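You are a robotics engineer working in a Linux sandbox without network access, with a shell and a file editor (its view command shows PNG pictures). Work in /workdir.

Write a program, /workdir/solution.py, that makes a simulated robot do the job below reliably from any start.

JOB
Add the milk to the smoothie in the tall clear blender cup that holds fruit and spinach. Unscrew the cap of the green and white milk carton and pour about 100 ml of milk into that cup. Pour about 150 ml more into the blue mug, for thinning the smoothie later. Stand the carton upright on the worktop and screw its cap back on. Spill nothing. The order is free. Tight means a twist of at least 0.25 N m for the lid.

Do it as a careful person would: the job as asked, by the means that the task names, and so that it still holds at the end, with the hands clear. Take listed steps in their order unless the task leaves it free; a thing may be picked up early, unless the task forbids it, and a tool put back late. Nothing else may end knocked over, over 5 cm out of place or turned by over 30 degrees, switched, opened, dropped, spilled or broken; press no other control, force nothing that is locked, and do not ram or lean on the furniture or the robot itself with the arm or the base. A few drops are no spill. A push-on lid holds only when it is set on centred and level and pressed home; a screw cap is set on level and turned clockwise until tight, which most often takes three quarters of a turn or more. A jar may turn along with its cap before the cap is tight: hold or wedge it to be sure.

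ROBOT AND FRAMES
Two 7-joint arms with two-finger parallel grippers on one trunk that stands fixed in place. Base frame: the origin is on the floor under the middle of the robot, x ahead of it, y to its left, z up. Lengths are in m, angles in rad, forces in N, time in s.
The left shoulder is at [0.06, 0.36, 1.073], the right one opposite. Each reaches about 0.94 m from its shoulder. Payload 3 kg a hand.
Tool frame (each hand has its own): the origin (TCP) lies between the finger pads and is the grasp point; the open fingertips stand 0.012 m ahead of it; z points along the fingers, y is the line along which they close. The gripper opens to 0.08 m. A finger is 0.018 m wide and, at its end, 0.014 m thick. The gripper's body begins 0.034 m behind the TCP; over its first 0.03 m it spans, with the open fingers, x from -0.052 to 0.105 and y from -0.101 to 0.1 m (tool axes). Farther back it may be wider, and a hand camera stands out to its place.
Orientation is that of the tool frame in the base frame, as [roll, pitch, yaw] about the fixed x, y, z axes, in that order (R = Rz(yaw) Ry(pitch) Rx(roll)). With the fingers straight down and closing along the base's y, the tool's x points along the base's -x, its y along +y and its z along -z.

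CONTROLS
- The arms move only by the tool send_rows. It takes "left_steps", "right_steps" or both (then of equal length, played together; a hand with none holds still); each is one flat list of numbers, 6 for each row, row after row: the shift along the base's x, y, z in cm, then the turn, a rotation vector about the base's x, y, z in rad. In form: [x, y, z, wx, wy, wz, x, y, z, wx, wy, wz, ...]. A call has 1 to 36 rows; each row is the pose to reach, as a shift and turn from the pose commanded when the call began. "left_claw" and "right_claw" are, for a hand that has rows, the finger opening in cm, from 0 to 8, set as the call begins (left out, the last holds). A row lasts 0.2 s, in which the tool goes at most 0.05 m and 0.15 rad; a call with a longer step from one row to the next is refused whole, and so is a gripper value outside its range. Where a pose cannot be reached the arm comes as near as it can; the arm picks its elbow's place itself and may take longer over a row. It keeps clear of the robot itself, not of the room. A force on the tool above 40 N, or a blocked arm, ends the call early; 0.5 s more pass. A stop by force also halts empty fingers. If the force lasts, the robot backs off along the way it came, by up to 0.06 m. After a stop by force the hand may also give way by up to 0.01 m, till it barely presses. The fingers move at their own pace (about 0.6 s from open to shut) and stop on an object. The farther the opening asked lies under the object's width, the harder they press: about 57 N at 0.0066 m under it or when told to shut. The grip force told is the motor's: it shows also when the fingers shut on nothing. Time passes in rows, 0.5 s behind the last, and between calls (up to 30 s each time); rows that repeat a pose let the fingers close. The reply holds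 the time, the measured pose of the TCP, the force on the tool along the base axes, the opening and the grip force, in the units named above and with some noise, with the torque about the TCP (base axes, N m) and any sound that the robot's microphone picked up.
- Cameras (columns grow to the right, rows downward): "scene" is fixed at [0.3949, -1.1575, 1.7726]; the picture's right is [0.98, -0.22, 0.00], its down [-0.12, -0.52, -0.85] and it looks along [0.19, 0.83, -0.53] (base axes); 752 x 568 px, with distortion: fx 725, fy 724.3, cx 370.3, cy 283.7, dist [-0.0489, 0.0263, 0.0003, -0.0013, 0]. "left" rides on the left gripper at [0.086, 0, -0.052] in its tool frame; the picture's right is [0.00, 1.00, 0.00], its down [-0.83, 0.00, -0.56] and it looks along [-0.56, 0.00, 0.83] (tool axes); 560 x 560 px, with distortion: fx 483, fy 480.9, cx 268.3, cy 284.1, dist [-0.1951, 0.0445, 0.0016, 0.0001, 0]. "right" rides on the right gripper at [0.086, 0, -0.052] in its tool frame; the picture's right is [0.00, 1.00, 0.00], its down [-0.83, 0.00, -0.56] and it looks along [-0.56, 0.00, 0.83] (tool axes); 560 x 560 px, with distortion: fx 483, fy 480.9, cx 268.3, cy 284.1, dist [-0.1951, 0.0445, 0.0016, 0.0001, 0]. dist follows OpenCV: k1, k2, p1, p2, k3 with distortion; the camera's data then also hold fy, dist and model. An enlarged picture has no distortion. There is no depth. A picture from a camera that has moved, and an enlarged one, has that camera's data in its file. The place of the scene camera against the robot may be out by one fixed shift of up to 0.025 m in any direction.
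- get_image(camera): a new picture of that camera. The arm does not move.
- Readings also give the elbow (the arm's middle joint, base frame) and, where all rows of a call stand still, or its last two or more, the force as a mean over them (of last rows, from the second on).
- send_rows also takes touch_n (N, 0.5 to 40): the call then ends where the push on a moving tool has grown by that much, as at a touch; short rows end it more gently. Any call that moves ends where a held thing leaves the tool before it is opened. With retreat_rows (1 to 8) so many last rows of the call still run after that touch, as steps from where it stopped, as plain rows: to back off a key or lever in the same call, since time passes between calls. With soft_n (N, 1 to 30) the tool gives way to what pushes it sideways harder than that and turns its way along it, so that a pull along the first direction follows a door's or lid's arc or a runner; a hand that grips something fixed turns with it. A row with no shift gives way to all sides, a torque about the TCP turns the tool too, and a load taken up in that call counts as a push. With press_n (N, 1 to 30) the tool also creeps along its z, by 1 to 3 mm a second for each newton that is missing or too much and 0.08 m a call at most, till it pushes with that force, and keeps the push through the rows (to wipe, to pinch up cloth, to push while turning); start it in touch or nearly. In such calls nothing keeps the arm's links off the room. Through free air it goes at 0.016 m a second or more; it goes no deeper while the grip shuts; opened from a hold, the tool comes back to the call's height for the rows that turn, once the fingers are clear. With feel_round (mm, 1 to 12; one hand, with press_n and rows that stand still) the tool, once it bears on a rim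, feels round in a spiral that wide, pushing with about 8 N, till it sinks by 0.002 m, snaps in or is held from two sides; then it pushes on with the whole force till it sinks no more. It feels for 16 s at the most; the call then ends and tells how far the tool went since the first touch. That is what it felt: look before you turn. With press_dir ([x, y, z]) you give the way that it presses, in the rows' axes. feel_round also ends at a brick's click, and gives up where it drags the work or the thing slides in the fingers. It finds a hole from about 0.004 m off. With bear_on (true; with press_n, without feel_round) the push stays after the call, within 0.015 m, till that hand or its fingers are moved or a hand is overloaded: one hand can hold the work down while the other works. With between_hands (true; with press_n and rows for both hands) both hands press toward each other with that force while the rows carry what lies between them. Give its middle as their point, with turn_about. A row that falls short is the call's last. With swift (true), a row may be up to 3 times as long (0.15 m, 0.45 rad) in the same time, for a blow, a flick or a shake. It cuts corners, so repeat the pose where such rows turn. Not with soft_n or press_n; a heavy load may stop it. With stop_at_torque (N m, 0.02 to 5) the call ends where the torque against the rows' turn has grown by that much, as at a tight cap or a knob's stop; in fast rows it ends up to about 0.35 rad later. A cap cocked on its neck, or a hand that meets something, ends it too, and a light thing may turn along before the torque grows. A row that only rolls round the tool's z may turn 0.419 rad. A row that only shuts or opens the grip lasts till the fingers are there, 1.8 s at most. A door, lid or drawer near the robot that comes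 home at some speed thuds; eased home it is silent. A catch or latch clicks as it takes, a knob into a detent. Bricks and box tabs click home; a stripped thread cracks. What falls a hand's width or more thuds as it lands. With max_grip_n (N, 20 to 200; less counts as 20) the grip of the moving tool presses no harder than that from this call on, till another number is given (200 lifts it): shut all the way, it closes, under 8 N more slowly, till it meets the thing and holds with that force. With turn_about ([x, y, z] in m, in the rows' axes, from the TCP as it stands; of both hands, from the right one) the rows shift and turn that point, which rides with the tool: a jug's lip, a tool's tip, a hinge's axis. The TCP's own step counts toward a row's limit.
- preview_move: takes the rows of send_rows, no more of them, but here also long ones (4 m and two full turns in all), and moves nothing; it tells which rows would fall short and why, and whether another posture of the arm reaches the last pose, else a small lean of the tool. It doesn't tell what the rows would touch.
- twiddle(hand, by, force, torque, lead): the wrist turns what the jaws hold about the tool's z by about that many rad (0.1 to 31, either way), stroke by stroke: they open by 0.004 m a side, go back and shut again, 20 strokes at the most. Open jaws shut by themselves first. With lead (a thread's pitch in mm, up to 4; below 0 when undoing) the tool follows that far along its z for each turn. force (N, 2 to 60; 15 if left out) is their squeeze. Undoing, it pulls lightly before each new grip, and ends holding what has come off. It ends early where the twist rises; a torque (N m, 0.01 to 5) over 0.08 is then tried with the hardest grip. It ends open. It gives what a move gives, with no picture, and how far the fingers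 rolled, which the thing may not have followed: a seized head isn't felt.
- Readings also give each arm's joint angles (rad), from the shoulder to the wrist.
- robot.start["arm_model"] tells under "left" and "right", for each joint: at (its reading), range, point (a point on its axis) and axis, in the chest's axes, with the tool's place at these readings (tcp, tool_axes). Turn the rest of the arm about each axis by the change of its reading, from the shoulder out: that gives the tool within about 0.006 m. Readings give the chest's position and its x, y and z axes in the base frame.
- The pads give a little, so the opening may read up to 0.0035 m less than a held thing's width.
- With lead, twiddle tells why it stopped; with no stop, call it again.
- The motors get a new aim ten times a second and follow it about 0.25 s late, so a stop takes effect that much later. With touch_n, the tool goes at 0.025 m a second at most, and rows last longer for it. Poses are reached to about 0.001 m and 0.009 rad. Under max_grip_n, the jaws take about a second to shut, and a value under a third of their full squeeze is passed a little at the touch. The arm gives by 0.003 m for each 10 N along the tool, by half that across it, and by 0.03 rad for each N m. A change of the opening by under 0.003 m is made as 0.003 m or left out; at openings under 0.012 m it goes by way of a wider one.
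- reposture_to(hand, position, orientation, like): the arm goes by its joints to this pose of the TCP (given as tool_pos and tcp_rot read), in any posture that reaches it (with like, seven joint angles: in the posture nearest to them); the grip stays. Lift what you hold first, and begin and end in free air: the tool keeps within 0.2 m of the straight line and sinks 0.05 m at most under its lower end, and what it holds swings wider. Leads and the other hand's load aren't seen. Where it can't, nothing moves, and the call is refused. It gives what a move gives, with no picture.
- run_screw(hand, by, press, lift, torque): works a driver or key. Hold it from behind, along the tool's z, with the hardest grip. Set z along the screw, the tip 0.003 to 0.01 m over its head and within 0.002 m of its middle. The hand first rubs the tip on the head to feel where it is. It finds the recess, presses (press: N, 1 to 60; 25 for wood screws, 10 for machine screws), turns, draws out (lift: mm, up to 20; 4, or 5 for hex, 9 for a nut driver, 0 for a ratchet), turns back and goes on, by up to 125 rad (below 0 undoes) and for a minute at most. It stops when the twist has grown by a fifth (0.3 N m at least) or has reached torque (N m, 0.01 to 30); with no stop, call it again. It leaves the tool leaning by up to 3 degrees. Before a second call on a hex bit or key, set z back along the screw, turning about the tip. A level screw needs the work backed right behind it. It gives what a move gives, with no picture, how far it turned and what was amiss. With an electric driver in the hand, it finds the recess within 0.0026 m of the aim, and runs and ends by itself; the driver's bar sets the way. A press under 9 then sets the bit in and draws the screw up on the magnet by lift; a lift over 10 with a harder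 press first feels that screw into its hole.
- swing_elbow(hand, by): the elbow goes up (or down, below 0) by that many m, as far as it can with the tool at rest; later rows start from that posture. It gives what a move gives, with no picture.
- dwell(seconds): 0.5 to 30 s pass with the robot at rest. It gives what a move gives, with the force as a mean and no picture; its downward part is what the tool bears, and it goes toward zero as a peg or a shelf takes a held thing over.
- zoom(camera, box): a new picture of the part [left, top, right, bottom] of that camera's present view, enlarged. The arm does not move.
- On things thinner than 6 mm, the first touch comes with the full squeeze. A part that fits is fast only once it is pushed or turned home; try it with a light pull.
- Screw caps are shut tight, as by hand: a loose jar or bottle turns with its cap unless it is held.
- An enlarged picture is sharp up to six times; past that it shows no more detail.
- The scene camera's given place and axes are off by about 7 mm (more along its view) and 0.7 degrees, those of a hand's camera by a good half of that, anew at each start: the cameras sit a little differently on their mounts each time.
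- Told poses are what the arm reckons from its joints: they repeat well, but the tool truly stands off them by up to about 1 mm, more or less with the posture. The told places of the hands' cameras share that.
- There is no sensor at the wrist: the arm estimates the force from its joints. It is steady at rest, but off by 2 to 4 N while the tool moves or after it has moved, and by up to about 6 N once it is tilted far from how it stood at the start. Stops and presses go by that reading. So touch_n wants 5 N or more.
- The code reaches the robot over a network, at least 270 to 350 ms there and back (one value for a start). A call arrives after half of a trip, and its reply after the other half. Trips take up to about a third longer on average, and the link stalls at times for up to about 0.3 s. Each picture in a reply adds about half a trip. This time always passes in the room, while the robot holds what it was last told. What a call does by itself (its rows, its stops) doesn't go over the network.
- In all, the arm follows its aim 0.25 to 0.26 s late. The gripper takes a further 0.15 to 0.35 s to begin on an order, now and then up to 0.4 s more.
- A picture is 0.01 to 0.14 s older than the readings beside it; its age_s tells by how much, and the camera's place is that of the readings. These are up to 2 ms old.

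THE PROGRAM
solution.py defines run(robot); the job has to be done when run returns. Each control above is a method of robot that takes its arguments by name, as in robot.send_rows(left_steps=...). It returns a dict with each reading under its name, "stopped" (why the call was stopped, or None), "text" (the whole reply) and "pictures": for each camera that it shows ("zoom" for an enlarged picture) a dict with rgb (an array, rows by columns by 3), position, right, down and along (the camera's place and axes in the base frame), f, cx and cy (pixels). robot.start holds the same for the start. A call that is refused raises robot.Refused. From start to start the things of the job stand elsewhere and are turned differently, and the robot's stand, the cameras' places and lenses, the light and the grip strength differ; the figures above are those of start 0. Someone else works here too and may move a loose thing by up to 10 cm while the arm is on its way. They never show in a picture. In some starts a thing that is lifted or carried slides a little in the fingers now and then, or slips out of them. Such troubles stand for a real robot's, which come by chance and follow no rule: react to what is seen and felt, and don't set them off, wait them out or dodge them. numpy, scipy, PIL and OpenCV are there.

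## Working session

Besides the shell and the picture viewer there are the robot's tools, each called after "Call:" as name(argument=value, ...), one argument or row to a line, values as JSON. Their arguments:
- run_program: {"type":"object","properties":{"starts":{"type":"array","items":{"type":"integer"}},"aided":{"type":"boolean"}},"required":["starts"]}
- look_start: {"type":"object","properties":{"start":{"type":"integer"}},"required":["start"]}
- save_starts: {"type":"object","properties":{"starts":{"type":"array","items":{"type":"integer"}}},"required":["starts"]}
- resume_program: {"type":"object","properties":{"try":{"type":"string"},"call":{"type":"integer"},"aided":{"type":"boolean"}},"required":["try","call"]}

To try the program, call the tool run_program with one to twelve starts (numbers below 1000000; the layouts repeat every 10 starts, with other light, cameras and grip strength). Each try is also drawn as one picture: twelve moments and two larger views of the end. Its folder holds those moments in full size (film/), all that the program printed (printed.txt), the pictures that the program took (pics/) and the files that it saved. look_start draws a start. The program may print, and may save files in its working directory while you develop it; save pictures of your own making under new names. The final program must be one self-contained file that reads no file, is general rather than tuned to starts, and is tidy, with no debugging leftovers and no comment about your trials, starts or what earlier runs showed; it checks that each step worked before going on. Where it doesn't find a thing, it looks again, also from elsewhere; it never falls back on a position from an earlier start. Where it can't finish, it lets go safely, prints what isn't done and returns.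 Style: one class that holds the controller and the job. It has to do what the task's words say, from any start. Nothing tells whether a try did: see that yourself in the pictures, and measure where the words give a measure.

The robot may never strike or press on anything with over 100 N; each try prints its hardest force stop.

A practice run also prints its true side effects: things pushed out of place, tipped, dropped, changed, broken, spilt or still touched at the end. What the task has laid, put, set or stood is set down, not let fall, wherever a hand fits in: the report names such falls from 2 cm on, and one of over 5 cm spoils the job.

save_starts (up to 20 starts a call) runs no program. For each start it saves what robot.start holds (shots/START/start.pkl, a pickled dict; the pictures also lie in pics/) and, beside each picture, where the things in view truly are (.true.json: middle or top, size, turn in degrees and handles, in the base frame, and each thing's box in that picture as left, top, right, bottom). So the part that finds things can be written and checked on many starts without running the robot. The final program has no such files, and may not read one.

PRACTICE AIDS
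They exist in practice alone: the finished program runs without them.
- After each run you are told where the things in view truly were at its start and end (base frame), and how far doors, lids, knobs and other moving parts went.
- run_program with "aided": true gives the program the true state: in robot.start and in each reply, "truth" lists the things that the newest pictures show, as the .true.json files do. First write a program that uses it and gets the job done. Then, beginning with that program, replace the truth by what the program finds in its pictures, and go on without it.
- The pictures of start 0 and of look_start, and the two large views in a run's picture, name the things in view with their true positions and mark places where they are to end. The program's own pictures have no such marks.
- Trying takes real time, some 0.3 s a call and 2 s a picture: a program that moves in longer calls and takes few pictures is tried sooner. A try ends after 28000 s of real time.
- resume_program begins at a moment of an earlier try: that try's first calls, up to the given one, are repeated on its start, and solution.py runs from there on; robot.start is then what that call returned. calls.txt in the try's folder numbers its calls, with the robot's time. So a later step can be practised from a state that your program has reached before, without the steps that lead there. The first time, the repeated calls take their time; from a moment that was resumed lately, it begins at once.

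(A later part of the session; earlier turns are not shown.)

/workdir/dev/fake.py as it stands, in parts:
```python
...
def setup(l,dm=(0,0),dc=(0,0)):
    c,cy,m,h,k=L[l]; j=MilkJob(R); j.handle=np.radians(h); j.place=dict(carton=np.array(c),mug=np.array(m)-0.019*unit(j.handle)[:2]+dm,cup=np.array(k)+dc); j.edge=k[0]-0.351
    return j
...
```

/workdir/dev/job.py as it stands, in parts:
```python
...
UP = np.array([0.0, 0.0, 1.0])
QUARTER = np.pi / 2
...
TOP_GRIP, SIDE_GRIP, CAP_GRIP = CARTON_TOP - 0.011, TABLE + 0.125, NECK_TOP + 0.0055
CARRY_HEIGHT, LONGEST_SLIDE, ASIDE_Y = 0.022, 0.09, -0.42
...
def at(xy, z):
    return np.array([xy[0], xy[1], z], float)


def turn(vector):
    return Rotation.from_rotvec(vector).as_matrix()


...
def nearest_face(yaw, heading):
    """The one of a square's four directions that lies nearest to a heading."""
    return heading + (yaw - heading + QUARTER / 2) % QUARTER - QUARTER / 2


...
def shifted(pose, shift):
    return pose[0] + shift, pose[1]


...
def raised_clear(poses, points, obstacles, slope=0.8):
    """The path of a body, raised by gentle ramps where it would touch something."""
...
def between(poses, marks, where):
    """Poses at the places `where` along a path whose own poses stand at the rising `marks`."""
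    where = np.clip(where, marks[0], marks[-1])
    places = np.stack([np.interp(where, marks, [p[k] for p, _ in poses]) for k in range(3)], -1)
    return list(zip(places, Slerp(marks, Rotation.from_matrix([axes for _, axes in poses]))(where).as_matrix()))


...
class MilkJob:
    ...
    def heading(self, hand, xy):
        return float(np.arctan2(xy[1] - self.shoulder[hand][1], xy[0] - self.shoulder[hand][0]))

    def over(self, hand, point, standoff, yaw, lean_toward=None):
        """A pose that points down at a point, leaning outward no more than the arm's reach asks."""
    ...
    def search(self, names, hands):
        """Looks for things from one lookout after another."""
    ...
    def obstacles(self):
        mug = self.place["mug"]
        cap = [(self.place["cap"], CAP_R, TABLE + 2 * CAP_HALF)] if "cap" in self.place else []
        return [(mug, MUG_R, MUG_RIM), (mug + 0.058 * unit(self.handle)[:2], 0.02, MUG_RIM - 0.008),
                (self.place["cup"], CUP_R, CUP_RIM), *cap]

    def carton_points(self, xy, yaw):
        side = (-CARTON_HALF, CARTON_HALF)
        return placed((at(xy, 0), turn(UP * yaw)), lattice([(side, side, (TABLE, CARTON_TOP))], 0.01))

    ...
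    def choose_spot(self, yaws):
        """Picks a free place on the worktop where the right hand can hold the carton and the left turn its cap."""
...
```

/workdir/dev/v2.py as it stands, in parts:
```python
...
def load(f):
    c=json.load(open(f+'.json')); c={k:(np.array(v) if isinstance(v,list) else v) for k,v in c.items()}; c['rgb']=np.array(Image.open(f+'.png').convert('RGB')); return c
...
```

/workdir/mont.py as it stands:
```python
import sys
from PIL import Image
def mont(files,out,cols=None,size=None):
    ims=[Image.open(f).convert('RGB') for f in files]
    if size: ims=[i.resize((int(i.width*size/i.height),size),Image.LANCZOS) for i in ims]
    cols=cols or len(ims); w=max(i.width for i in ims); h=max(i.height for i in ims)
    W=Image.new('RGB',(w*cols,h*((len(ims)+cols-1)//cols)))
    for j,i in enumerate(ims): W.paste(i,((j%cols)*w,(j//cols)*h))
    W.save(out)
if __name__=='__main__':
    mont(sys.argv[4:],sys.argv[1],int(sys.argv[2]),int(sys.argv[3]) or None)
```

View /tmp/a.png

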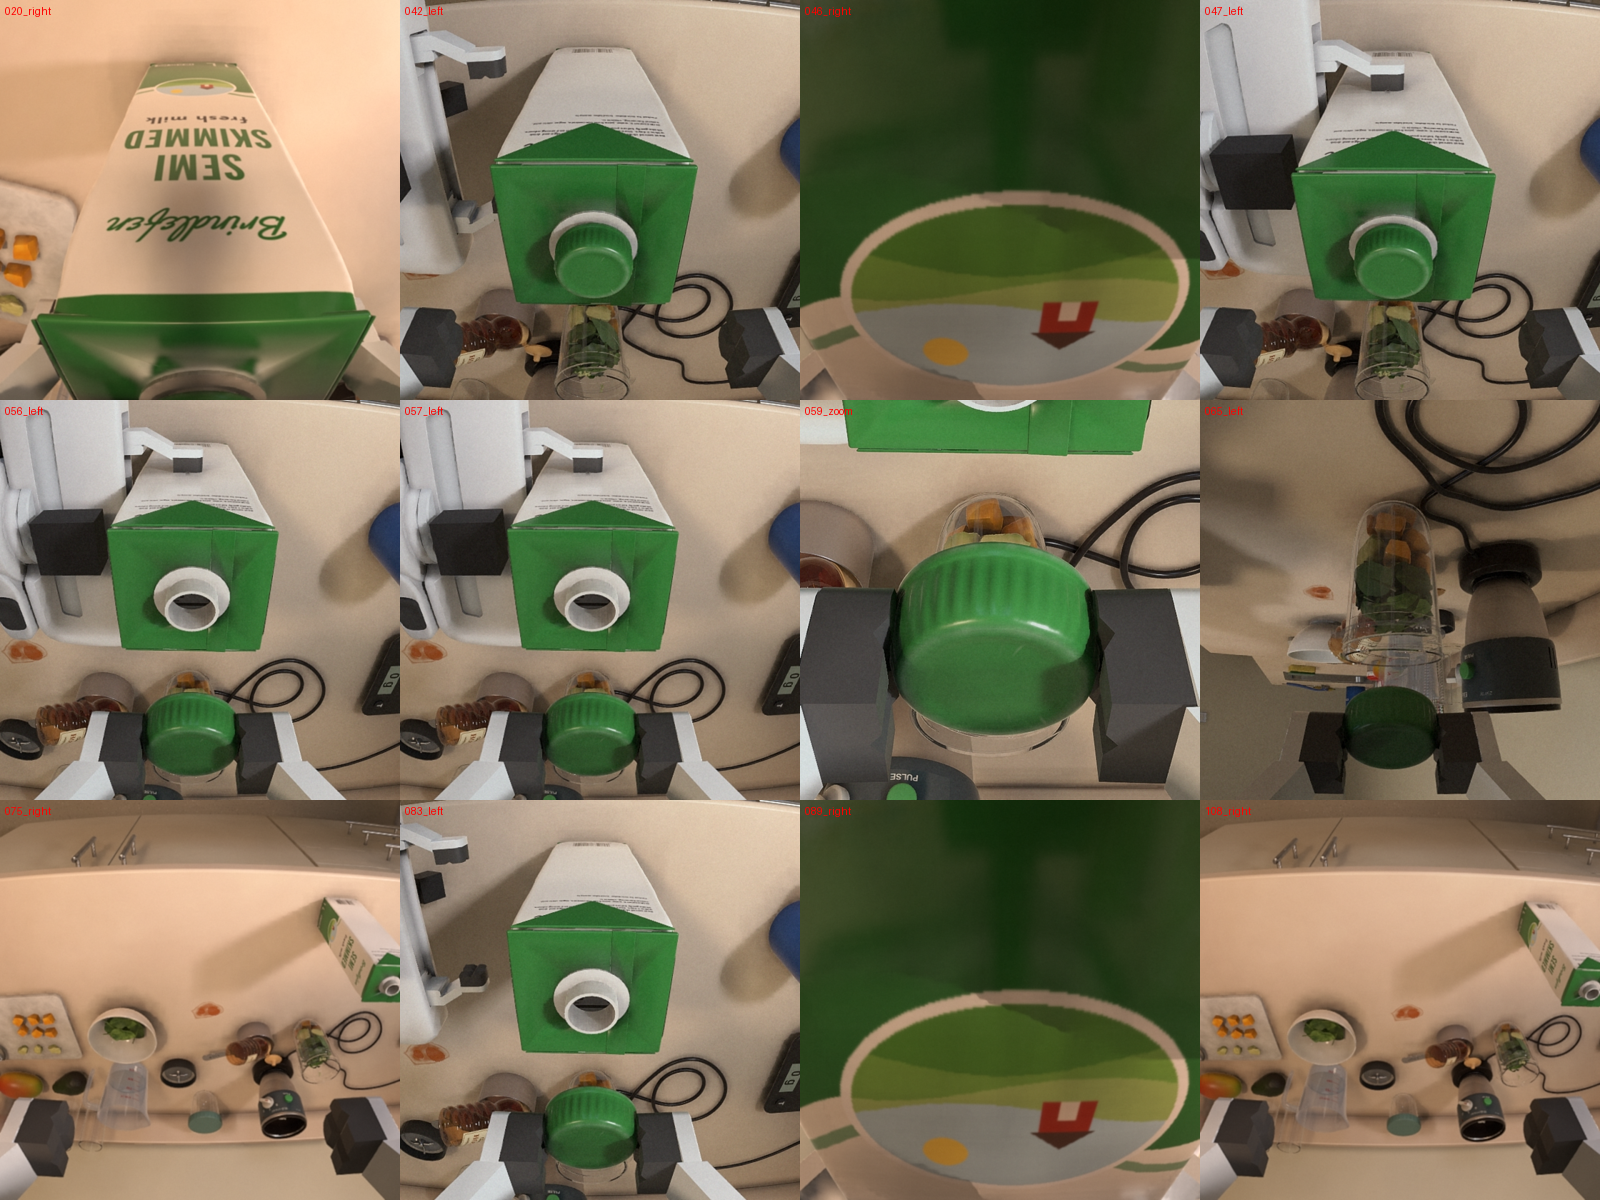

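```bash
cd /workdir; cat > solution.py <<'E'
def show(tag, r):
    print(tag, {k: r[k] for k in r if k in ('t','right_width','right_grip_force','right_force','right_wrist_torque','left_width','left_grip_force','stopped')}, [(t['name'],t['centre'],t.get('size')) for t in r.get('truth',[]) if t['name']=='milk carton'])
def run(robot):
    show('start', robot.start)
    for i in range(3):
        show('dwell', robot.dwell(seconds=3))
E
grep -h "grip_carton/set_claw" runs/01[134]_start*/log.txt | sed -E 's/.* (w[0-9.]+) (g[0-9.]+).*/\1 \2/' | sort | uniq -c | sort -k2 | head -80; grep -l "broken" -r runs/*/printed.txt | head
```

```text
      1 w0.0638 g55.7
      1 w0.0642 g54.0
      1 w0.0645 g59.3
      1 w0.0647 g58.2
      1 w0.0648 g58.8
      1 w0.0651 g59.8
      1 w0.0652 g59.1
      1 w0.0653 g57.2
      1 w0.0655 g47.4
      1 w0.0655 g48.0
      1 w0.0655 g48.1
      1 w0.0656 g58.9
      1 w0.0658 g46.7
      1 w0.0658 g51.2
      2 w0.0658 g52.0
      1 w0.0659 g44.7
      1 w0.0659 g45.0
      1 w0.0659 g45.3
      1 w0.0659 g53.7
      1 w0.0659 g54.1
      1 w0.0659 g54.7
      1 w0.066 g43.8
      1 w0.066 g44.3
      1 w0.066 g44.6
      1 w0.066 g44.7
      1 w0.066 g45.1
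      2 w0.066 g45.3
      1 w0.066 g45.5
      1 w0.066 g46.2
      1 w0.066 g46.4
      2 w0.066 g46.6
      3 w0.066 g46.8
      1 w0.066 g46.9
      2 w0.066 g47.1
      1 w0.066 g47.3
      2 w0.066 g47.6
      1 w0.066 g47.7
      1 w0.066 g47.9
      1 w0.066 g48.1
      1 w0.0661 g43.5
      1 w0.0661 g43.7
      1 w0.0661 g43.8
      1 w0.0661 g43.9
      1 w0.0661 g44.7
      1 w0.0661 g46.6
      1 w0.0662 g43.8
      1 w0.0663 g46.8
      1 w0.0663 g47.9
      1 w0.0666 g47.0
      1 w0.0666 g47.1
      1 w0.0666 g51.2
      1 w0.0666 g52.0
      1 w0.0666 g53.7
      1 w0.0666 g54.3
      1 w0.0667 g44.4
      1 w0.0667 g44.7
      3 w0.0667 g45.0
      1 w0.0667 g45.2
      1 w0.0667 g46.3
      1 w0.0667 g46.4
      1 w0.0667 g46.6
      1 w0.0667 g46.7
      1 w0.0667 g47.0
      1 w0.0667 g47.2
      1 w0.0667 g47.8
      1 w0.0667 g48.0
      1 w0.0667 g48.2
      1 w0.0668 g43.5
      1 w0.0668 g44.2
      1 w0.0668 g45.3
      1 w0.0668 g46.9
      1 w0.0669 g43.9
      2 w0.0669 g44.1
      1 w0.0669 g44.3
      1 w0.0669 g46.8
```

Call:
resume_program(
  try="015_start110",
  call=36,
  aided=true,
)

```text
start 110: the program ran to its end; ended at 81 s after 3 calls; force stops 0; side effects: milk carton broken; milk carton is still touched; picture: runs/016_start110/film.png
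truly, at the start (base frame, m): milk carton middle [0.634, -0.488, 1.016], turned -69.0 degrees; tall blender cup middle [0.856, -0.001, 0.969], turned -75.0 degrees; mug middle [0.602, 0.237, 0.947], turned 173.0 degrees; worktop top [0.86, -0.14, 0.9], turned -90.0 degrees; lid middle [0.634, -0.488, 1.131], turned -69.0 degrees; spinach leaf middle [0.859, -0.005, 1.008], turned 46.0 degrees; spinach leaf middle [0.855, 0.016, 0.995], turned 1.0 degrees; spinach leaf middle [0.874, -0.016, 1.005], turned -7.0 degrees; spinach leaf middle [0.879, -0.003, 1.005], turned 87.0 degrees; spinach leaf middle [0.884, 0.007, 0.995], turned 117.0 degrees
truly, at the end (base frame, m): milk carton middle [0.566, 0.001, 1.016], turned 0.0 degrees; tall blender cup middle [0.856, -0.001, 0.969], turned -75.0 degrees; mug middle [0.602, 0.237, 0.947], turned 173.0 degrees; worktop top [0.86, -0.14, 0.9], turned -90.0 degrees; lid middle [0.566, 0.001, 1.131], turned 0.0 degrees; spinach leaf middle [0.855, 0.016, 0.995], turned 1.0 degrees; spinach leaf middle [0.859, -0.005, 1.008], turned 46.0 degrees; spinach leaf middle [0.874, -0.016, 1.005], turned -7.0 degrees; spinach leaf middle [0.884, 0.007, 0.995], turned 117.0 degrees; spinach leaf middle [0.879, -0.003, 1.005], turned 87.0 degrees; honey bottle middle [0.868, -0.143, 0.966], turned 138.0 degrees; honey cap middle [0.898, -0.101, 0.93], turned 138.0 degrees; measuring cup middle [0.896, -0.164, 0.922], turned -72.0 degrees; honey lid middle [0.924, -0.077, 0.949], turned to 123.2 degrees (shut 0.0, open 165.0); pulse key middle [0.955, -0.053, 1.037], slid to -0.0 (shut 0.0, open 0.004); speed dial middle [0.968, -0.1, 1.036], turned to 0.0 degrees (shut 0.0, open 110.0)
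truly, parts that move: pulse key slides from 0 (shut) to 4 (open) mm: -0 at the start, -0 to -0 on the way, -0 at the end; honey lid turns from 0 (shut) to 165 (open) degrees: 123.2 at the start, 123.2 to 123.2 on the way, 123.2 at the end; speed dial turns from 0 (shut) to 110 (open) degrees: 0 at the start, 0 to 0 on the way, 0 at the end
start {'stopped': None, 't': 69.5, 'left_width': 0.0801, 'left_grip_force': 0.1, 'right_force': [-3.2, -2.8, -2.6], 'right_wrist_torque': [0.18, -0.15, -0.49], 'right_width': 0.0625, 'right_grip_force': 53.9} [('milk carton', [0.566, 0.001, 1.016], [0.069, 0.069, 0.233])]
dwell {'stopped': None, 't': 73.3, 'left_width': 0.0801, 'left_grip_force': 0.1, 'right_force': [-3.5, -2.8, -2.4], 'right_wrist_torque': [0.19, -0.14, -0.49], 'right_width': 0.0625, 'right_grip_force': 53.9} [('milk carton', [0.566, 0.001, 1.016], [0.069, 0.069, 0.233])]
dwell {'stopped': None, 't': 77.2, 'left_width': 0.0801, 'left_grip_force': 0.1, 'right_force': [-3.6, -2.8, -2.5], 'right_wrist_torque': [0.16, -0.14, -0.5], 'right_width': 0.0623, 'right_grip_force': 53.6} [('milk carton', [0.566, 0.001, 1.016], [0.069, 0.069, 0.233])]
dwell {'stopped': None, 't': 81.0, 'left_width': 0.0801, 'left_grip_force': 0.0, 'right_force': [-3.2, -3.0, -2.8], 'right_wrist_torque': [0.21, -0.15, -0.46], 'right_width': 0.0623, 'right_grip_force': 54.2} [('milk carton', [0.566, 0.001, 1.016], [0.069, 0.069, 0.233])]
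```

Call:
resume_program(
  try="015_start110",
  call=35,
  aided=true,
)

```text
start 110: the program ran to its end; ended at 79 s after 3 calls; force stops 0; side effects: none; picture: runs/017_start110/film.png
truly, at the start (base frame, m): milk carton middle [0.634, -0.488, 1.016], turned -69.0 degrees; tall blender cup middle [0.856, -0.001, 0.969], turned -75.0 degrees; mug middle [0.602, 0.237, 0.947], turned 173.0 degrees; worktop top [0.86, -0.14, 0.9], turned -90.0 degrees; lid middle [0.634, -0.488, 1.131], turned -69.0 degrees; spinach leaf middle [0.859, -0.005, 1.008], turned 46.0 degrees; spinach leaf middle [0.855, 0.016, 0.995], turned 1.0 degrees; spinach leaf middle [0.874, -0.016, 1.005], turned -7.0 degrees; spinach leaf middle [0.879, -0.003, 1.005], turned 87.0 degrees; spinach leaf middle [0.884, 0.007, 0.995], turned 117.0 degrees
truly, at the end (base frame, m): milk carton middle [0.566, 0.001, 1.016], turned 0.0 degrees; tall blender cup middle [0.856, -0.001, 0.969], turned -75.0 degrees; mug middle [0.602, 0.237, 0.947], turned 173.0 degrees; worktop top [0.86, -0.14, 0.9], turned -90.0 degrees; lid middle [0.566, 0.001, 1.131], turned 0.0 degrees; spinach leaf middle [0.855, 0.016, 0.995], turned 1.0 degrees; spinach leaf middle [0.859, -0.005, 1.008], turned 46.0 degrees; spinach leaf middle [0.874, -0.016, 1.005], turned -7.0 degrees; spinach leaf middle [0.884, 0.007, 0.995], turned 117.0 degrees; spinach leaf middle [0.879, -0.003, 1.005], turned 87.0 degrees; honey bottle middle [0.868, -0.143, 0.966], turned 138.0 degrees; honey cap middle [0.898, -0.101, 0.93], turned 138.0 degrees; measuring cup middle [0.896, -0.164, 0.922], turned -72.0 degrees; honey lid middle [0.924, -0.077, 0.949], turned to 123.2 degrees (shut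 0.0, open 165.0); pulse key middle [0.955, -0.053, 1.037], slid to -0.0 (shut 0.0, open 0.004); speed dial middle [0.968, -0.1, 1.036], turned to 0.0 degrees (shut 0.0, open 110.0)
truly, parts that move: pulse key slides from 0 (shut) to 4 (open) mm: -0 at the start, -0 to -0 on the way, -0 at the end; honey lid turns from 0 (shut) to 165 (open) degrees: 123.2 at the start, 123.2 to 123.2 on the way, 123.2 at the end; speed dial turns from 0 (shut) to 110 (open) degrees: 0 at the start, 0 to 0 on the way, 0 at the end
start {'stopped': None, 't': 67.6, 'left_width': 0.0801, 'left_grip_force': 0.0, 'right_force': [-3.6, -2.5, -3.0], 'right_wrist_torque': [0.25, -0.18, -0.46], 'right_width': 0.0799, 'right_grip_force': 0.1} [('milk carton', [0.566, 0.001, 1.016], [0.069, 0.069, 0.233])]
dwell {'stopped': None, 't': 71.4, 'left_width': 0.0801, 'left_grip_force': 0.1, 'right_force': [-3.6, -2.5, -2.6], 'right_wrist_torque': [0.25, -0.2, -0.48], 'right_width': 0.0799, 'right_grip_force': 0.1} [('milk carton', [0.566, 0.001, 1.016], [0.069, 0.069, 0.233])]
dwell {'stopped': None, 't': 75.2, 'left_width': 0.0801, 'left_grip_force': 0.1, 'right_force': [-3.8, -2.6, -2.7], 'right_wrist_torque': [0.22, -0.21, -0.48], 'right_width': 0.0799, 'right_grip_force': 0.0} [('milk carton', [0.566, 0.001, 1.016], [0.069, 0.069, 0.233])]
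dwell {'stopped': None, 't': 79.0, 'left_width': 0.0801, 'left_grip_force': 0.1, 'right_force': [-3.4, -2.5, -2.8], 'right_wrist_torque': [0.22, -0.2, -0.44], 'right_width': 0.0799, 'right_grip_force': 0.0} [('milk carton', [0.566, 0.001, 1.016], [0.069, 0.069, 0.233])]
```

```bash
cd /workdir; python3 - <<'E'
import glob,re,numpy as np
rows=[]
for f in sorted(glob.glob('runs/0*_start*/log.txt')):
    prev=None
    L=open(f).read().split('\n')
    for l in L:
        m=re.search(r'^(\d+) t ([\d.]+) \(\d+\) (\S+) send_rows right \[([^\]]*)\] \[([^\]]*)\].* w([\d.]+) g([\d.]+)',l)
        if not m: continue
        z=float(m.group(4).split(',')[2]); w=float(m.group(6)); g=float(m.group(7))
        if 'set_claw' in m.group(3) and 0.05<w<0.075 and g>8:
            rows.append((f.split('/')[1],int(m.group(1)),'top' if z>1.08 else 'side',w,g))
for k in('top','side'):
    R=[r for r in rows if r[2]==k]
    print(k,len(R))
    for lo in range(36,64,2):
        s=[r[3] for r in R if lo<=r[4]<lo+2]
        if s: print('  ',lo,len(s),min(s),np.median(s),max(s))
print(sorted([r for r in rows if r[3]<0.0652],key=lambda r:r[3]))
E
```

```text
top 98
   42 16 0.066 0.0661 0.0662
   44 14 0.0659 0.066 0.0661
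   46 27 0.0653 0.066 0.0661
   48 11 0.0655 0.0659 0.066
   50 6 0.0644 0.06545000000000001 0.0659
   52 6 0.0658 0.0658 0.0659
   54 6 0.0638 0.06584999999999999 0.0659
   56 6 0.0645 0.0653 0.0659
   58 6 0.0628 0.06475 0.0658
side 84
   42 9 0.0666 0.0667 0.0669
   44 17 0.0659 0.0667 0.067
   46 22 0.0661 0.0667 0.0669
   48 9 0.0664 0.0667 0.0667
   50 5 0.0648 0.0666 0.0667
   52 5 0.0664 0.0666 0.0667
   54 6 0.0642 0.0665 0.0666
   56 5 0.065 0.0659 0.0666
   58 4 0.0651 0.0654 0.0659
   60 2 0.0624 0.0625 0.0626
[('010_start65', 76, 'side', 0.0624, 60.6), ('010_start65', 34, 'side', 0.0626, 60.8), ('010_start65', 15, 'top', 0.0628, 58.6), ('013_start85', 15, 'top', 0.0638, 55.7), ('013_start85', 37, 'side', 0.0642, 54.0), ('009_start58', 15, 'top', 0.0644, 50.1), ('009_start58', 33, 'top', 0.0644, 50.8), ('007_start34', 13, 'top', 0.0645, 56.9), ('014_start90', 143, 'top', 0.0645, 59.3), ('014_start90', 82, 'top', 0.0647, 58.2), ('009_start58', 51, 'side', 0.0648, 50.7), ('014_start90', 15, 'top', 0.0648, 58.8), ('007_start34', 31, 'side', 0.065, 57.1), ('009_start52', 15, 'top', 0.065, 58.3), ('008_start45', 15, 'top', 0.0651, 51.9), ('014_start90', 161, 'side', 0.0651, 59.8)]
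```

```bash
cd /workdir; cat > solution.py <<'E'
def show(tag, r):
    print(tag, {k: r[k] for k in r if k in ('t','right_tool_pos','right_tcp_rot','right_width','right_grip_force','right_force','right_wrist_torque','stopped')}, [(t['name'],t['centre'],t.get('yaw'),t.get('tilt')) for t in r.get('truth',[]) if t['name']=='milk carton'])
def run(robot):
    show('start', robot.start); print(robot.start['text'][:600])
    show('pic', robot.get_image(camera='scene'))
E
sed -n 12,26p runs/015_start114/calls.txt; ls runs/015_start114/pics | grep png | tr '\n' ' '; ls runs/015_start114/film; python3 - <<'E'
import json,glob
for f in sorted(glob.glob('/workdir/runs/015_start114/pics/0[123]*_right.json')):
    j=json.load(open(f)); print(f[-14:],j['position'],j['along'])
E
cd runs/015_start114/pics; python3 /workdir/mont.py /tmp/a.png 4 400 016_right.png 020_right.png 023_right.png 021_left.png $(ls 03*_right.png 03*_left.png | head -4)
```

```text
12 19.7 s send_rows
13 20.1 s get_image
14 24.2 s send_rows
15 26.4 s send_rows
16 26.8 s get_image
17 27.4 s get_image
18 29.4 s send_rows
19 29.8 s get_image
20 32.5 s send_rows
21 34.6 s send_rows
22 36.1 s send_rows
23 37.3 s send_rows
24 38.5 s send_rows
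25 41.6 s send_rows
26 42.0 s get_image
000_left.png 000_right.png 000_scene.png 002_left.png 006_right.png 008_right.png 011_right.png 013_right.png 015_right.png 019_right.png 020_left.png 023_right.png 032_right.png 034_left.png 036_right.png 040_left.png 044_right.png 048_left.png 00_0s.png
01_6s.png
02_16s.png
03_24s.png
04_29s.png
05_35s.png
06_42s.png
07_47s.png
08_54s.png
09_61s.png
10_67s.png
11_67s.png
011_right.json [0.5749, -0.351, 1.2731] [0.4315, -0.3615, -0.8265]
013_right.json [0.5746, -0.357, 1.2201] [0.4328, -0.3541, -0.829]
015_right.json [0.5717, -0.3527, 1.215] [0.4328, -0.3543, -0.829]
019_right.json [0.5735, -0.3527, 1.1593] [0.4287, -0.3617, -0.8279]
023_right.json [0.5732, -0.3529, 1.1808] [0.4284, -0.3617, -0.828]
032_right.json [0.2982, -0.2697, 1.4738] [0.6401, -0.002, -0.7683]
036_right.json [0.3095, -0.1934, 1.4739] [0.5595, 0.3056, -0.7704]Traceback (most recent call last):
  File "/workdir/mont.py", line 11, in <module>
    mont(sys.argv[4:],sys.argv[1],int(sys.argv[2]),int(sys.argv[3]) or None)
    ~~~~^^^^^^^^^^^^^^^^^^^^^^^^^^^^^^^^^^^^^^^^^^^^^^^^^^^^^^^^^^^^^^^^^^^^
  File "/workdir/mont.py", line 4, in mont
    ims=[Image.open(f).convert('RGB') for f in files]
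         ~~~~~~~~~~^^^
    fp = builtins.open(filename, "rb")
FileNotFoundError: [Errno 2] No such file or directory: '016_right.png'
```

Call:
resume_program(
  try="015_start114",
  call=20,
  aided=true,
)

```text
start 114: the program ran to its end; ended at 33 s after 1 calls; force stops 0; side effects: milk carton is still touched; picture: runs/018_start114/film.png
truly, at the start (base frame, m): milk carton middle [0.64, -0.408, 1.016], turned -39.0 degrees; tall blender cup middle [0.906, 0.048, 0.969], turned -75.0 degrees; mug middle [0.685, -0.02, 0.947], turned 5.0 degrees; worktop top [0.91, -0.09, 0.9], turned -90.0 degrees; lid middle [0.64, -0.408, 1.131], turned -39.0 degrees
truly, at the end (base frame, m): milk carton middle [0.645, -0.316, 1.018], turned -43.0 degrees; tall blender cup middle [0.906, 0.048, 0.969], turned -75.0 degrees; mug middle [0.685, -0.02, 0.947], turned 5.0 degrees; worktop top [0.91, -0.09, 0.9], turned -90.0 degrees; lid middle [0.665, -0.287, 1.127], turned -43.0 degrees; spinach leaf middle [0.859, -0.37, 0.931], turned -75.0 degrees; spinach leaf middle [0.869, -0.35, 0.927], turned -127.0 degrees; spinach leaf middle [0.859, -0.364, 0.918], turned -97.0 degrees; spinach leaf middle [0.863, -0.39, 0.922], turned -39.0 degrees; spinach bowl middle [0.885, -0.37, 0.934], turned -90.0 degrees; spinach leaf middle [0.903, -0.345, 0.93], turned 160.0 degrees; spinach leaf middle [0.881, -0.398, 0.928], turned 30.0 degrees; spinach leaf middle [0.899, -0.384, 0.935], turned 79.0 degrees; spinach leaf middle [0.9, -0.363, 0.915], turned 132.0 degrees; spinach leaf middle [0.906, -0.376, 0.925], turned 108.0 degrees; honey bottle middle [0.918, -0.093, 0.966], turned 138.0 degrees
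start {'stopped': 'stopped in row 7 (right hand): the held thing left the tool; the commanded pose is now the measured one', 't': 32.5, 'right_tool_pos': [0.6214, -0.2962, 1.1369], 'right_tcp_rot': [3.141, 0.016, 2.693], 'right_force': [-0.7, -0.4, 6.0], 'right_wrist_torque': [-0.09, -0.17, -0.13], 'right_width': 0.0, 'right_grip_force': 39.0} [('milk carton', [0.645, -0.316, 1.018], -43.0, 18)]
t: 32.5
left_tool_pos: [0.3904, 0.25, 1.4298]
left_tcp_rot: [3.134, 0.098, -3.14]
left_force: [-0.5, -1.1, 1.3]
left_wrist_torque: [-0.1, -0.04, 0.01]
left_width: 0.0802
left_grip_force: 0.0
left_joint angles: [0.347, -0.478, 0.002, 1.614, -0.042, 1.915, 0.333]
left_elbow: [-0.008, 0.3841, 1.3919]
right_tool_pos: [0.6214, -0.2962, 1.1369]
right_tcp_rot: [3.141, 0.016, 2.693]
right_force: [-0.7, -0.4, 6.0]
right_wrist_torque: [-0.09, -0.17, -0.13]
right_width: 0.0
right_grip_force: 39.0
right_joint angles: [0.199, 0.005, -0.084, 1.894, -0.009, 1.229, 0.565]
right_elbow: [0.144, -0.3501, 1.389]

pic {'stopped': None} [('milk carton', [0.645, -0.316, 1.018], -43.0, 18)]
```

View /tmp/a.png

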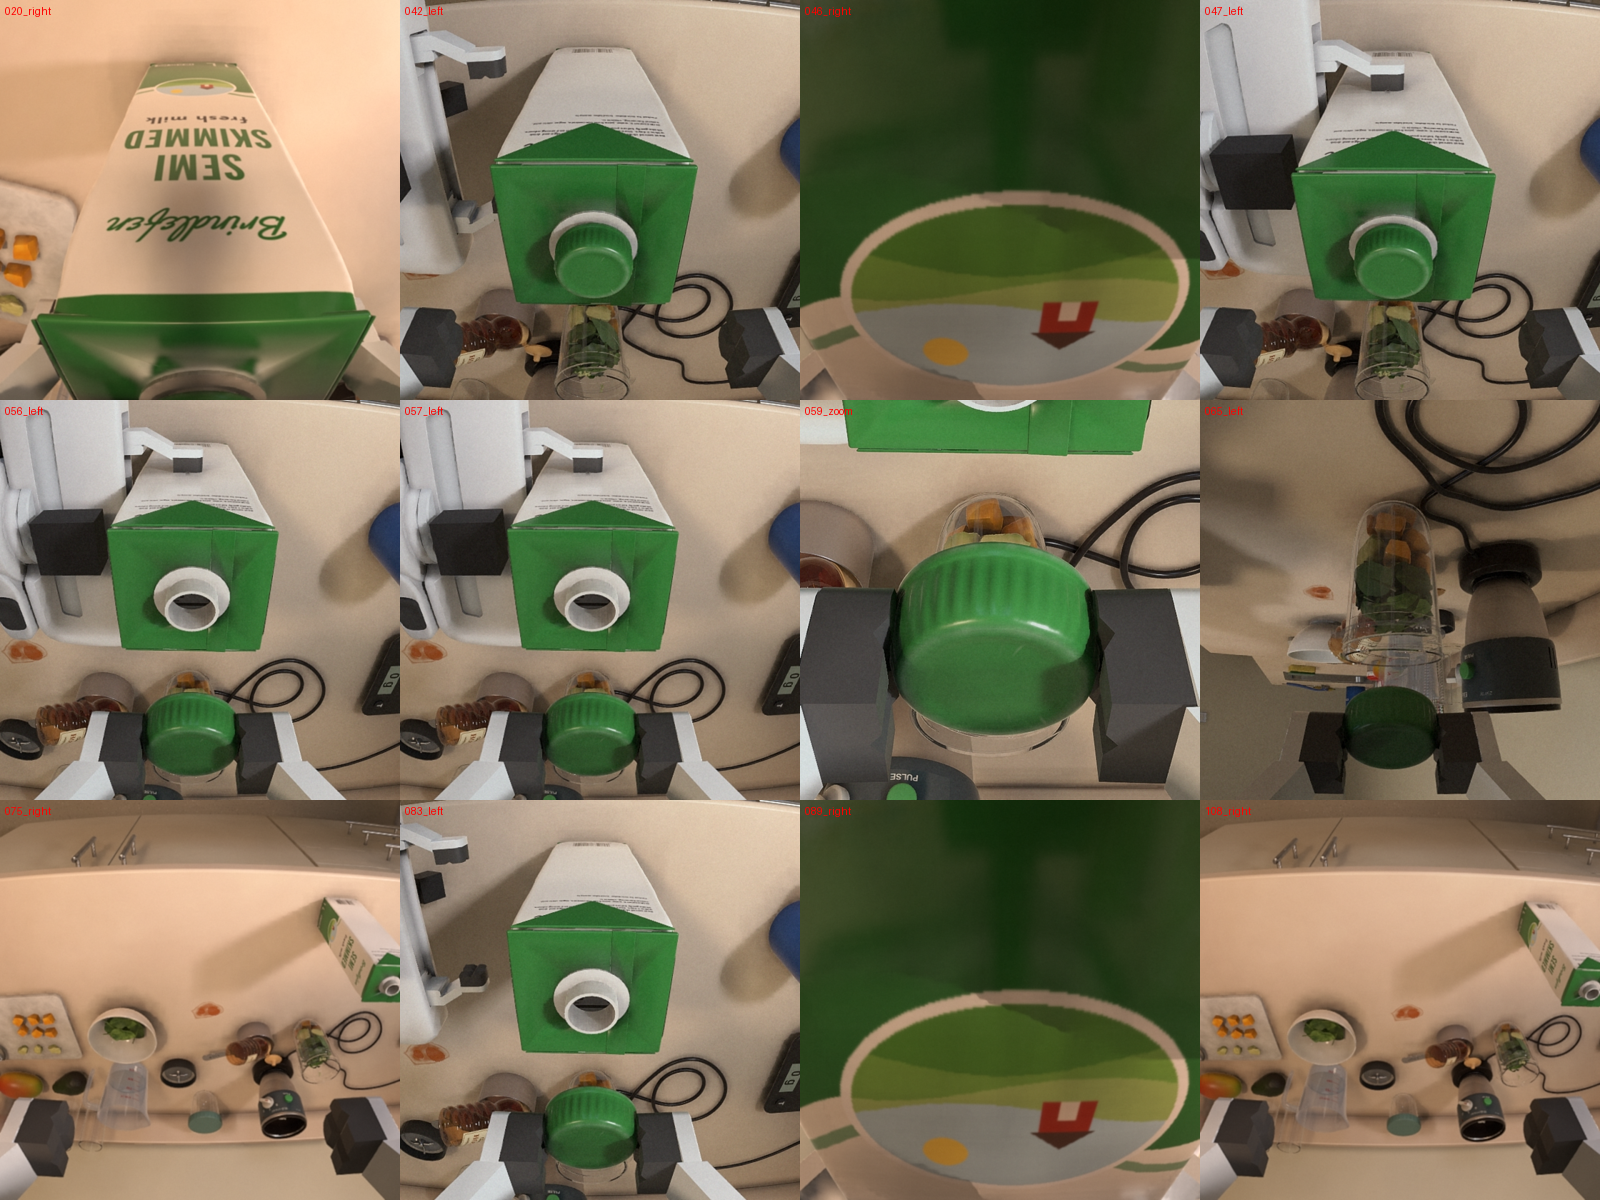

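```bash
cd /workdir/dev; cat sh2.py | head -30; python3 sh2.py 009_start58 14 40 t | cut -c1-330; sed -n 12,75p ../runs/012_start109/calls.txt | tr '\n' ';'
```

```text
import sys,re
d='../runs/'+sys.argv[1]; a,b=int(sys.argv[2]),int(sys.argv[3]); n=0
for l in open(d+'/log.txt'):
    m=re.match(r'(\d+) t ([\d.]+) \(\d+\) (\S*) (\w+) (\w+) (.*)\|(.*)',l)
    if m:
        n=int(m[1])
        if not a<=n<=b or m[4] in('get_image','zoom'): continue
        r=m[6]; g=re.match(r'(\[.*?\]) (\[.*?\]) F(\[.*?\]) T(\[.*?\]) w(\S+) g(\S+) q(\[.*?\])(.*)',r)
        ex=re.sub(r'"\w+ joints allow.*?\]','',g[8]); ex=re.sub(r"[{}']|out of reach, approached as far as the arm can|\(1 is at the shoulder\)|; the commanded pose is now the measured one","",ex).strip(' ,')[:130]
        f=lambda s,k:'['+','.join('%.*f'%(k,float(x)) for x in s[1:-1].split(','))+']'
        tr=' '.join(re.findall(r'(?:milk|lid)\[.*?\] y\S+ t\S+',m[7])).replace(', ',',')
        print(n,m[3].replace('/travel','').split('/',1)[-1][:24],m[5][0],f(g[1],3),'F'+f(g[3],0),'w%.0f'%(1e3*float(g[5])),'q'+f(g[7],1) if 'q' in sys.argv[4:] else '',ex,tr if 't' in sys.argv[4:] else '')
    elif a<=n<=b and '##' in l and 'n' in sys.argv[4:]: print('    ',l.strip().split(' {')[0][:80],re.findall(r"'carton': \[.*?\]",l))
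14 take_carton/carry_by_top r [0.739,-0.186,1.107] F[-0,1,3] w80   milk[0.739,-0.186,1.016] y37.0 t0 lid[0.739,-0.186,1.131] y37.0 t0
15 carry_by_top/set_claw r [0.739,-0.186,1.107] F[-0,2,3] w64   milk[0.739,-0.187,1.016] y37.0 t0 lid[0.739,-0.187,1.131] y37.0 t0
17 carry_by_top/carry r [0.739,-0.186,1.128] F[-0,0,-7] w64   milk[0.738,-0.188,1.02] y37.0 t0 lid[0.739,-0.188,1.134] y37.0 t0
18 carry_by_top/carry r [0.679,-0.120,1.136] F[-1,-1,6] w40  stopped: stopped in row 6 (right hand): the held thing left the tool, , stopped in row 6 (right hand): the held thing left the too milk[0.693,-0.133,1.018] y28.0 t5 lid[0.688,-0.123,1.132] y28.0 t5
19 carry_by_top/set_claw r [0.680,-0.121,1.133] F[0,-1,1] w80   milk[0.698,-0.143,1.016] y28.0 t0 lid[0.698,-0.142,1.131] y28.0 t0
20 carry_by_top r [0.680,-0.121,1.202] F[0,1,-0] w80   milk[0.698,-0.143,1.016] y28.0 t0 lid[0.698,-0.143,1.131] y28.0 t0
21 go_to_lookout l [0.390,0.250,1.430] F[1,-0,0] w80   milk[0.698,-0.143,1.016] y28.0 t0 lid[0.698,-0.143,1.131] y28.0 t0
22 go_to_lookout r [0.391,-0.270,1.430] F[0,0,1] w80   milk[0.698,-0.143,1.016] y28.0 t0 lid[0.698,-0.143,1.131] y28.0 t0
24 sight_carton r [0.692,-0.148,1.220] F[-0,-0,0] w80   milk[0.698,-0.143,1.016] y28.0 t0 lid[0.698,-0.143,1.131] y28.0 t0
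26 sight_carton r [0.694,-0.139,1.220] F[0,-0,0] w80   milk[0.698,-0.143,1.016] y28.0 t0 lid[0.698,-0.143,1.131] y28.0 t0
28 sight_carton r [0.701,-0.141,1.168] F[1,0,0] w80   milk[0.698,-0.143,1.016] y28.0 t0 lid[0.698,-0.143,1.131] y28.0 t0
30 carry_by_top r [0.698,-0.143,1.161] F[1,-0,1] w80   milk[0.698,-0.143,1.016] y28.0 t0 lid[0.698,-0.143,1.131] y28.0 t0
32 take_carton/carry_by_top r [0.698,-0.144,1.108] F[-0,-0,1] w80   milk[0.698,-0.143,1.016] y28.0 t0 lid[0.698,-0.143,1.131] y28.0 t0
33 carry_by_top/set_claw r [0.698,-0.144,1.108] F[-0,-1,1] w64   milk[0.698,-0.144,1.016] y28.0 t0 lid[0.698,-0.144,1.131] y28.0 t0
35 carry_by_top/carry r [0.698,-0.144,1.129] F[1,-0,-8] w64   milk[0.698,-0.144,1.038] y28.0 t0 lid[0.698,-0.144,1.153] y28.0 t0
36 carry_by_top/carry r [0.573,-0.001,1.129] F[0,-0,-7] w64   milk[0.574,-0.001,1.038] y0.0 t0 lid[0.574,-0.001,1.153] y0.0 t0
37 carry_by_top/lower_carto r [0.574,-0.001,1.108] F[-0,1,-4] w64  stopped: "stopped in row 13 (right hand): the force on the tool changed by as much as was asked; the commanded pose now lies on th milk[0.574,0.0,1.017] y0.0 t0 lid[0.574,0.0,1.131] y0.0 t0
38 carry_by_top/set_claw r [0.573,0.001,1.108] F[-0,0,0] w80   milk[0.575,0.0,1.016] y0.0 t0 lid[0.575,0.0,1.131] y0.0 t0
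39 carry_by_top r [0.574,-0.002,1.178] F[-0,1,-1] w80   milk[0.575,0.0,1.016] y0.0 t0 lid[0.575,0.0,1.131] y0.0 t0
40 take_carton r [0.573,-0.214,1.191] F[0,-1,0] w80   milk[0.575,0.0,1.016] y0.0 t0 lid[0.575,0.0,1.131] y0.0 t0
12 18.8 s send_rows;13 19.1 s get_image;14 23.0 s send_rows;15 24.9 s send_rows;16 25.2 s get_image;17 25.7 s get_image;18 27.6 s send_rows;19 27.9 s get_image;20 33.7 s send_rows;21 34.0 s get_image;22 37.6 s send_rows;23 39.9 s send_rows;24 41.3 s send_rows;25 42.3 s send_rows;26 48.5 s send_rows;27 52.7 s send_rows;28 53.0 s get_image;29 57.5 s send_rows;30 57.8 s get_image;31 59.3 s send_rows;32 59.6 s get_image;33 61.4 s send_rows;34 61.7 s get_image;35 65.6 s send_rows;36 67.5 s send_rows;37 67.8 s get_image;38 68.3 s get_image;39 70.1 s send_rows;40 72.1 s send_rows;41 74.2 s send_rows;42 106.5 s twiddle;43 108.3 s send_rows;44 111.8 s send_rows;45 112.1 s get_image;46 112.7 s get_image;47 113.2 s zoom;48 115.5 s send_rows;49 115.8 s get_image;50 116.3 s zoom;51 120.7 s send_rows;52 121.0 s get_image;53 122.8 s send_rows;54 123.1 s get_image;55 127.7 s send_rows;56 128.0 s get_image;57 128.4 s get_image;58 128.9 s get_image;59 129.4 s zoom;60 135.3 s send_rows;61 135.7 s zoom;62 137.2 s send_rows;63 137.5 s zoom;64 138.9 s send_rows;65 139.2 s zoom;66 140.4 s send_rows;67 140.7 s zoom;68 141.9 s send_rows;69 142.2 s zoom;70 143.3 s send_rows;71 143.6 s zoom;72 144.8 s send_rows;73 145.1 s zoom;74 146.3 s send_rows;75 146.6 s zoom;
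```

```bash
cd /workdir/dev; cat fake.py | head -60; cat ed.py; ls ../shots | wc -l; python3 - <<'E'
import glob,re,numpy as np
rows=[]
for f in sorted(glob.glob('../runs/0*_start*/log.txt')):
    for l in open(f):
        m=re.search(r'^(\d+) t ([\d.]+) \(\d+\) (\S+) (send_rows|twiddle) left \[([^\]]*)\] \[([^\]]*)\].* w([\d.]+) g([\d.]+)',l)
        if not m: continue
        w=float(m.group(7)); g=float(m.group(8))
        if 0.02<w<0.032 and g>8: rows.append((f.split('/')[2],w,g))
for lo in range(30,70,3):
    s=[r[1] for r in rows if lo<=r[2]<lo+3]
    if s: print('  ',lo,len(s),min(s),np.percentile(s,5),np.median(s),max(s))
print(sorted(rows,key=lambda r:r[1])[:10])
E
```

```text
# kinematic stand-in: checks rows, reach, and planning for all layouts (no pictures)
import numpy as np,pickle,time,job
from job import *
from kin import Arm
np.set_printoptions(precision=3,suppress=True,linewidth=200)
L={0:((.634,-.488),-69,(.602,.237),173,(.856,-.001)),1:((.691,-.01),-154,(.67,.264),65,(.856,.049)),2:((.634,-.011),57,(.575,.43),18,(.806,.099)),3:((.679,-.092),26,(.59,.08),75,(.806,-.002)),4:((.64,-.408),-39,(.685,-.02),5,(.906,.049)),5:((.56,-.295),-170,(.566,.334),157,(.856,.048)),6:((.522,-.236),-101,(.611,.283),27,(.856,.099)),7:((.73,-.347),21,(.63,.272),-59,(.906,-.001)),8:((.739,-.186),37,(.539,.308),-58,(.856,.049)),9:((.635,-.213),84,(.627,.307),65,(.856,.048))}
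class R: start=pickle.load(open('/workdir/shots/0/start.pkl','rb'))
def setup(l,dm=(0,0),dc=(0,0)):
    c,cy,m,h,k=L[l]; j=MilkJob(R); j.handle=np.radians(h); j.place=dict(carton=np.array(c),mug=np.array(m)-0.019*unit(j.handle)[:2]+dm,cup=np.array(k)+dc); j.edge=k[0]-0.351
    return j
def plan(j):
    t0=time.process_time(); j.choose_spot(np.radians([90,70,50])); out='spot %s %d'%(j.spot,np.degrees(j.spot_yaw))
    j.place['carton']=j.spot; j.carton_yaw=j.spot_yaw; p,a=j.side_pose(j.spot,j.spot_yaw); j.pose=lambda h:(p,a); j.note_grip()
    for n in('cup','mug'):
        yaw,v=j.choose_pour(n); way,tl,po=j.pour_path(n,yaw); lip=[placed(x,j.lip)[2]-RIM[n] for x in po]
        d=v[0]-at(j.place[n],0); sw=np.concatenate([placed(x,j.load) for x in way+po]); pts=placed(v,j.hand_points)
        out+=' | %s yaw %d az %d sR %.3f sL %.3f room %.3f ymax %.2f lip %s lift %.3f'%(n,np.degrees(yaw),np.degrees(np.arctan2(d[1],d[0])),max(j.stretch('right',x) for x in way+po),j.stretch('left',v),cKDTree(sw).query(pts)[0].min(),pts[:,1].max(),np.round(1e3*np.array(lip)[[0,5,8,11,14]]),way[0][0][2]-SIDE_GRIP)
    return out+' %.1fs'%(time.process_time()-t0)
if __name__=='__main__':
    for l in L: print(l,plan(setup(l)))
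class Ed:
    def __init__(e,f='/workdir/dev/job.py'): e.f=f; e.s=open(f).read()
    def rep(e,a,b):
        assert e.s.count(a)==1,(e.s.count(a),a); e.s=e.s.replace(a,b)
    def cut(e,a,b,new):
        assert e.s.count(a)==1,(e.s.count(a),a); i=e.s.index(a); j=e.s.index(b,i) if b else len(e.s); e.s=e.s[:i]+new+e.s[j:]
    def save(e): open(e.f,'w').write(e.s)
20
   30 4 0.026 0.026015 0.0261 0.0262
   33 17 0.026 0.026 0.0261 0.0264
   36 65 0.0257 0.026 0.0261 0.0265
   39 15 0.026 0.02607 0.0263 0.0263
   42 149 0.0256 0.0258 0.026 0.0313
   45 288 0.0255 0.0258 0.026 0.0264
   48 65 0.0258 0.0259 0.026 0.0263
   51 75 0.0255 0.0258 0.026 0.0263
   54 63 0.0255 0.0256 0.0258 0.026
   57 44 0.0256 0.0256 0.0258 0.026
   60 24 0.0258 0.0258 0.0258 0.026
[('013_start85', 0.0255, 54.1), ('013_start85', 0.0255, 53.5), ('014_start93', 0.0255, 46.1), ('010_start65', 0.0256, 58.5), ('010_start65', 0.0256, 58.8), ('010_start65', 0.0256, 59.0), ('013_start82', 0.0256, 43.9), ('014_start96', 0.0256, 58.7), ('014_start96', 0.0256, 56.9), ('014_start96', 0.0256, 56.4)]
```

```bash
cd /workdir/dev; cat > t70.py <<'E'
from fake import *
def rise(j,c,cy):
    j.choose_spot(np.radians([90,70,50]))
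    yaw=nearest_face(cy,j.heading('right',c)); grasp=j.over('right',at(c,TOP_GRIP),0,yaw,lean_toward=yaw); out=[]
    for fl in(0,1):
        swing=turn(UP*(j.spot_yaw-QUARTER*fl-yaw)); goal=at(j.spot,0)+swing@(grasp[0]-at(c,0)),swing@grasp[1]
        ends=[shifted(p,CARRY_HEIGHT*UP) for p in(grasp,goal)]
        load=(j.carton_points(c,yaw)-grasp[0])@grasp[1]
        way=raised_clear(between(ends,[0,1],np.linspace(0,1,20)),load,j.obstacles())
        out.append(max(p[2] for p,_ in way)-TOP_GRIP)
    return max(out)
for l in L:
    j=setup(l); print(l,'%.3f'%rise(j,np.array(L[l][0]),np.radians(L[l][1])),j.spot,j.place)
E
python3 t70.py
```

```text
0 0.022 [0.57 0.  ] {'carton': array([ 0.634, -0.488]), 'mug': array([0.621, 0.235]), 'cup': array([ 0.856, -0.001])}
1 0.022 [0.57 0.  ] {'carton': array([ 0.691, -0.01 ]), 'mug': array([0.662, 0.247]), 'cup': array([0.856, 0.049])}
2 0.022 [0.57 0.  ] {'carton': array([ 0.634, -0.011]), 'mug': array([0.557, 0.424]), 'cup': array([0.806, 0.099])}
3 0.022 [ 0.54 -0.08] {'carton': array([ 0.679, -0.092]), 'mug': array([0.585, 0.062]), 'cup': array([ 0.806, -0.002])}
4 0.022 [ 0.6 -0.1] {'carton': array([ 0.64 , -0.408]), 'mug': array([ 0.666, -0.022]), 'cup': array([0.906, 0.049])}
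5 0.022 [0.57 0.  ] {'carton': array([ 0.56 , -0.295]), 'mug': array([0.583, 0.327]), 'cup': array([0.856, 0.048])}
6 0.022 [0.567 0.   ] {'carton': array([ 0.522, -0.236]), 'mug': array([0.594, 0.274]), 'cup': array([0.856, 0.099])}
7 0.022 [0.62 0.  ] {'carton': array([ 0.73 , -0.347]), 'mug': array([0.62 , 0.288]), 'cup': array([ 0.906, -0.001])}
8 0.022 [0.574 0.   ] {'carton': array([ 0.739, -0.186]), 'mug': array([0.529, 0.324]), 'cup': array([0.856, 0.049])}
9 0.022 [0.57 0.  ] {'carton': array([ 0.635, -0.213]), 'mug': array([0.619, 0.29 ]), 'cup': array([0.856, 0.048])}
```

```bash
cd /workdir; cat > solution.py <<'E'
import numpy as np
def show(tag, r):
    print(tag, [r[k] for k in ('t','right_tool_pos','right_width','right_grip_force','right_force','stopped')], [(t['centre'],t.get('yaw'),t.get('tilt')) for t in r.get('truth',[]) if t['name']=='milk carton'])
def run(robot):
    show('start', robot.start)
    if robot.start['right_width']>0.075:
        for f in (25,30,35,38,41,44,47):
            show('grip %d'%f, robot.send_rows(right_steps=[0]*6,right_claw=0,max_grip_n=f))
            show('  dwell', robot.dwell(seconds=2))
            if f==35:
                show('  lift', robot.send_rows(right_steps=[0,0,0.7,0,0,0, 0,0,1.4,0,0,0, 0,0,2.2,0,0,0]))
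                show('  dwell', robot.dwell(seconds=5))
                show('  down', robot.send_rows(right_steps=[0,0,-0.7,0,0,0, 0,0,-1.4,0,0,0, 0,0,-2.2,0,0,0]))
            robot.send_rows(right_steps=[0]*6,right_claw=8)
    else:
        u=np.arange(1,17)/16
        rows=np.ravel([[-4*k,30.8*k,0,0,0,0.68*k] for k in u]).tolist()
        show('carry', robot.send_rows(right_steps=rows,touch_n=7))
        show('  dwell', robot.dwell(seconds=1))
        show('open', robot.send_rows(right_steps=[0]*6,right_claw=8))
        show('  dwell', robot.dwell(seconds=1))
E
```

```text
(no output)
```

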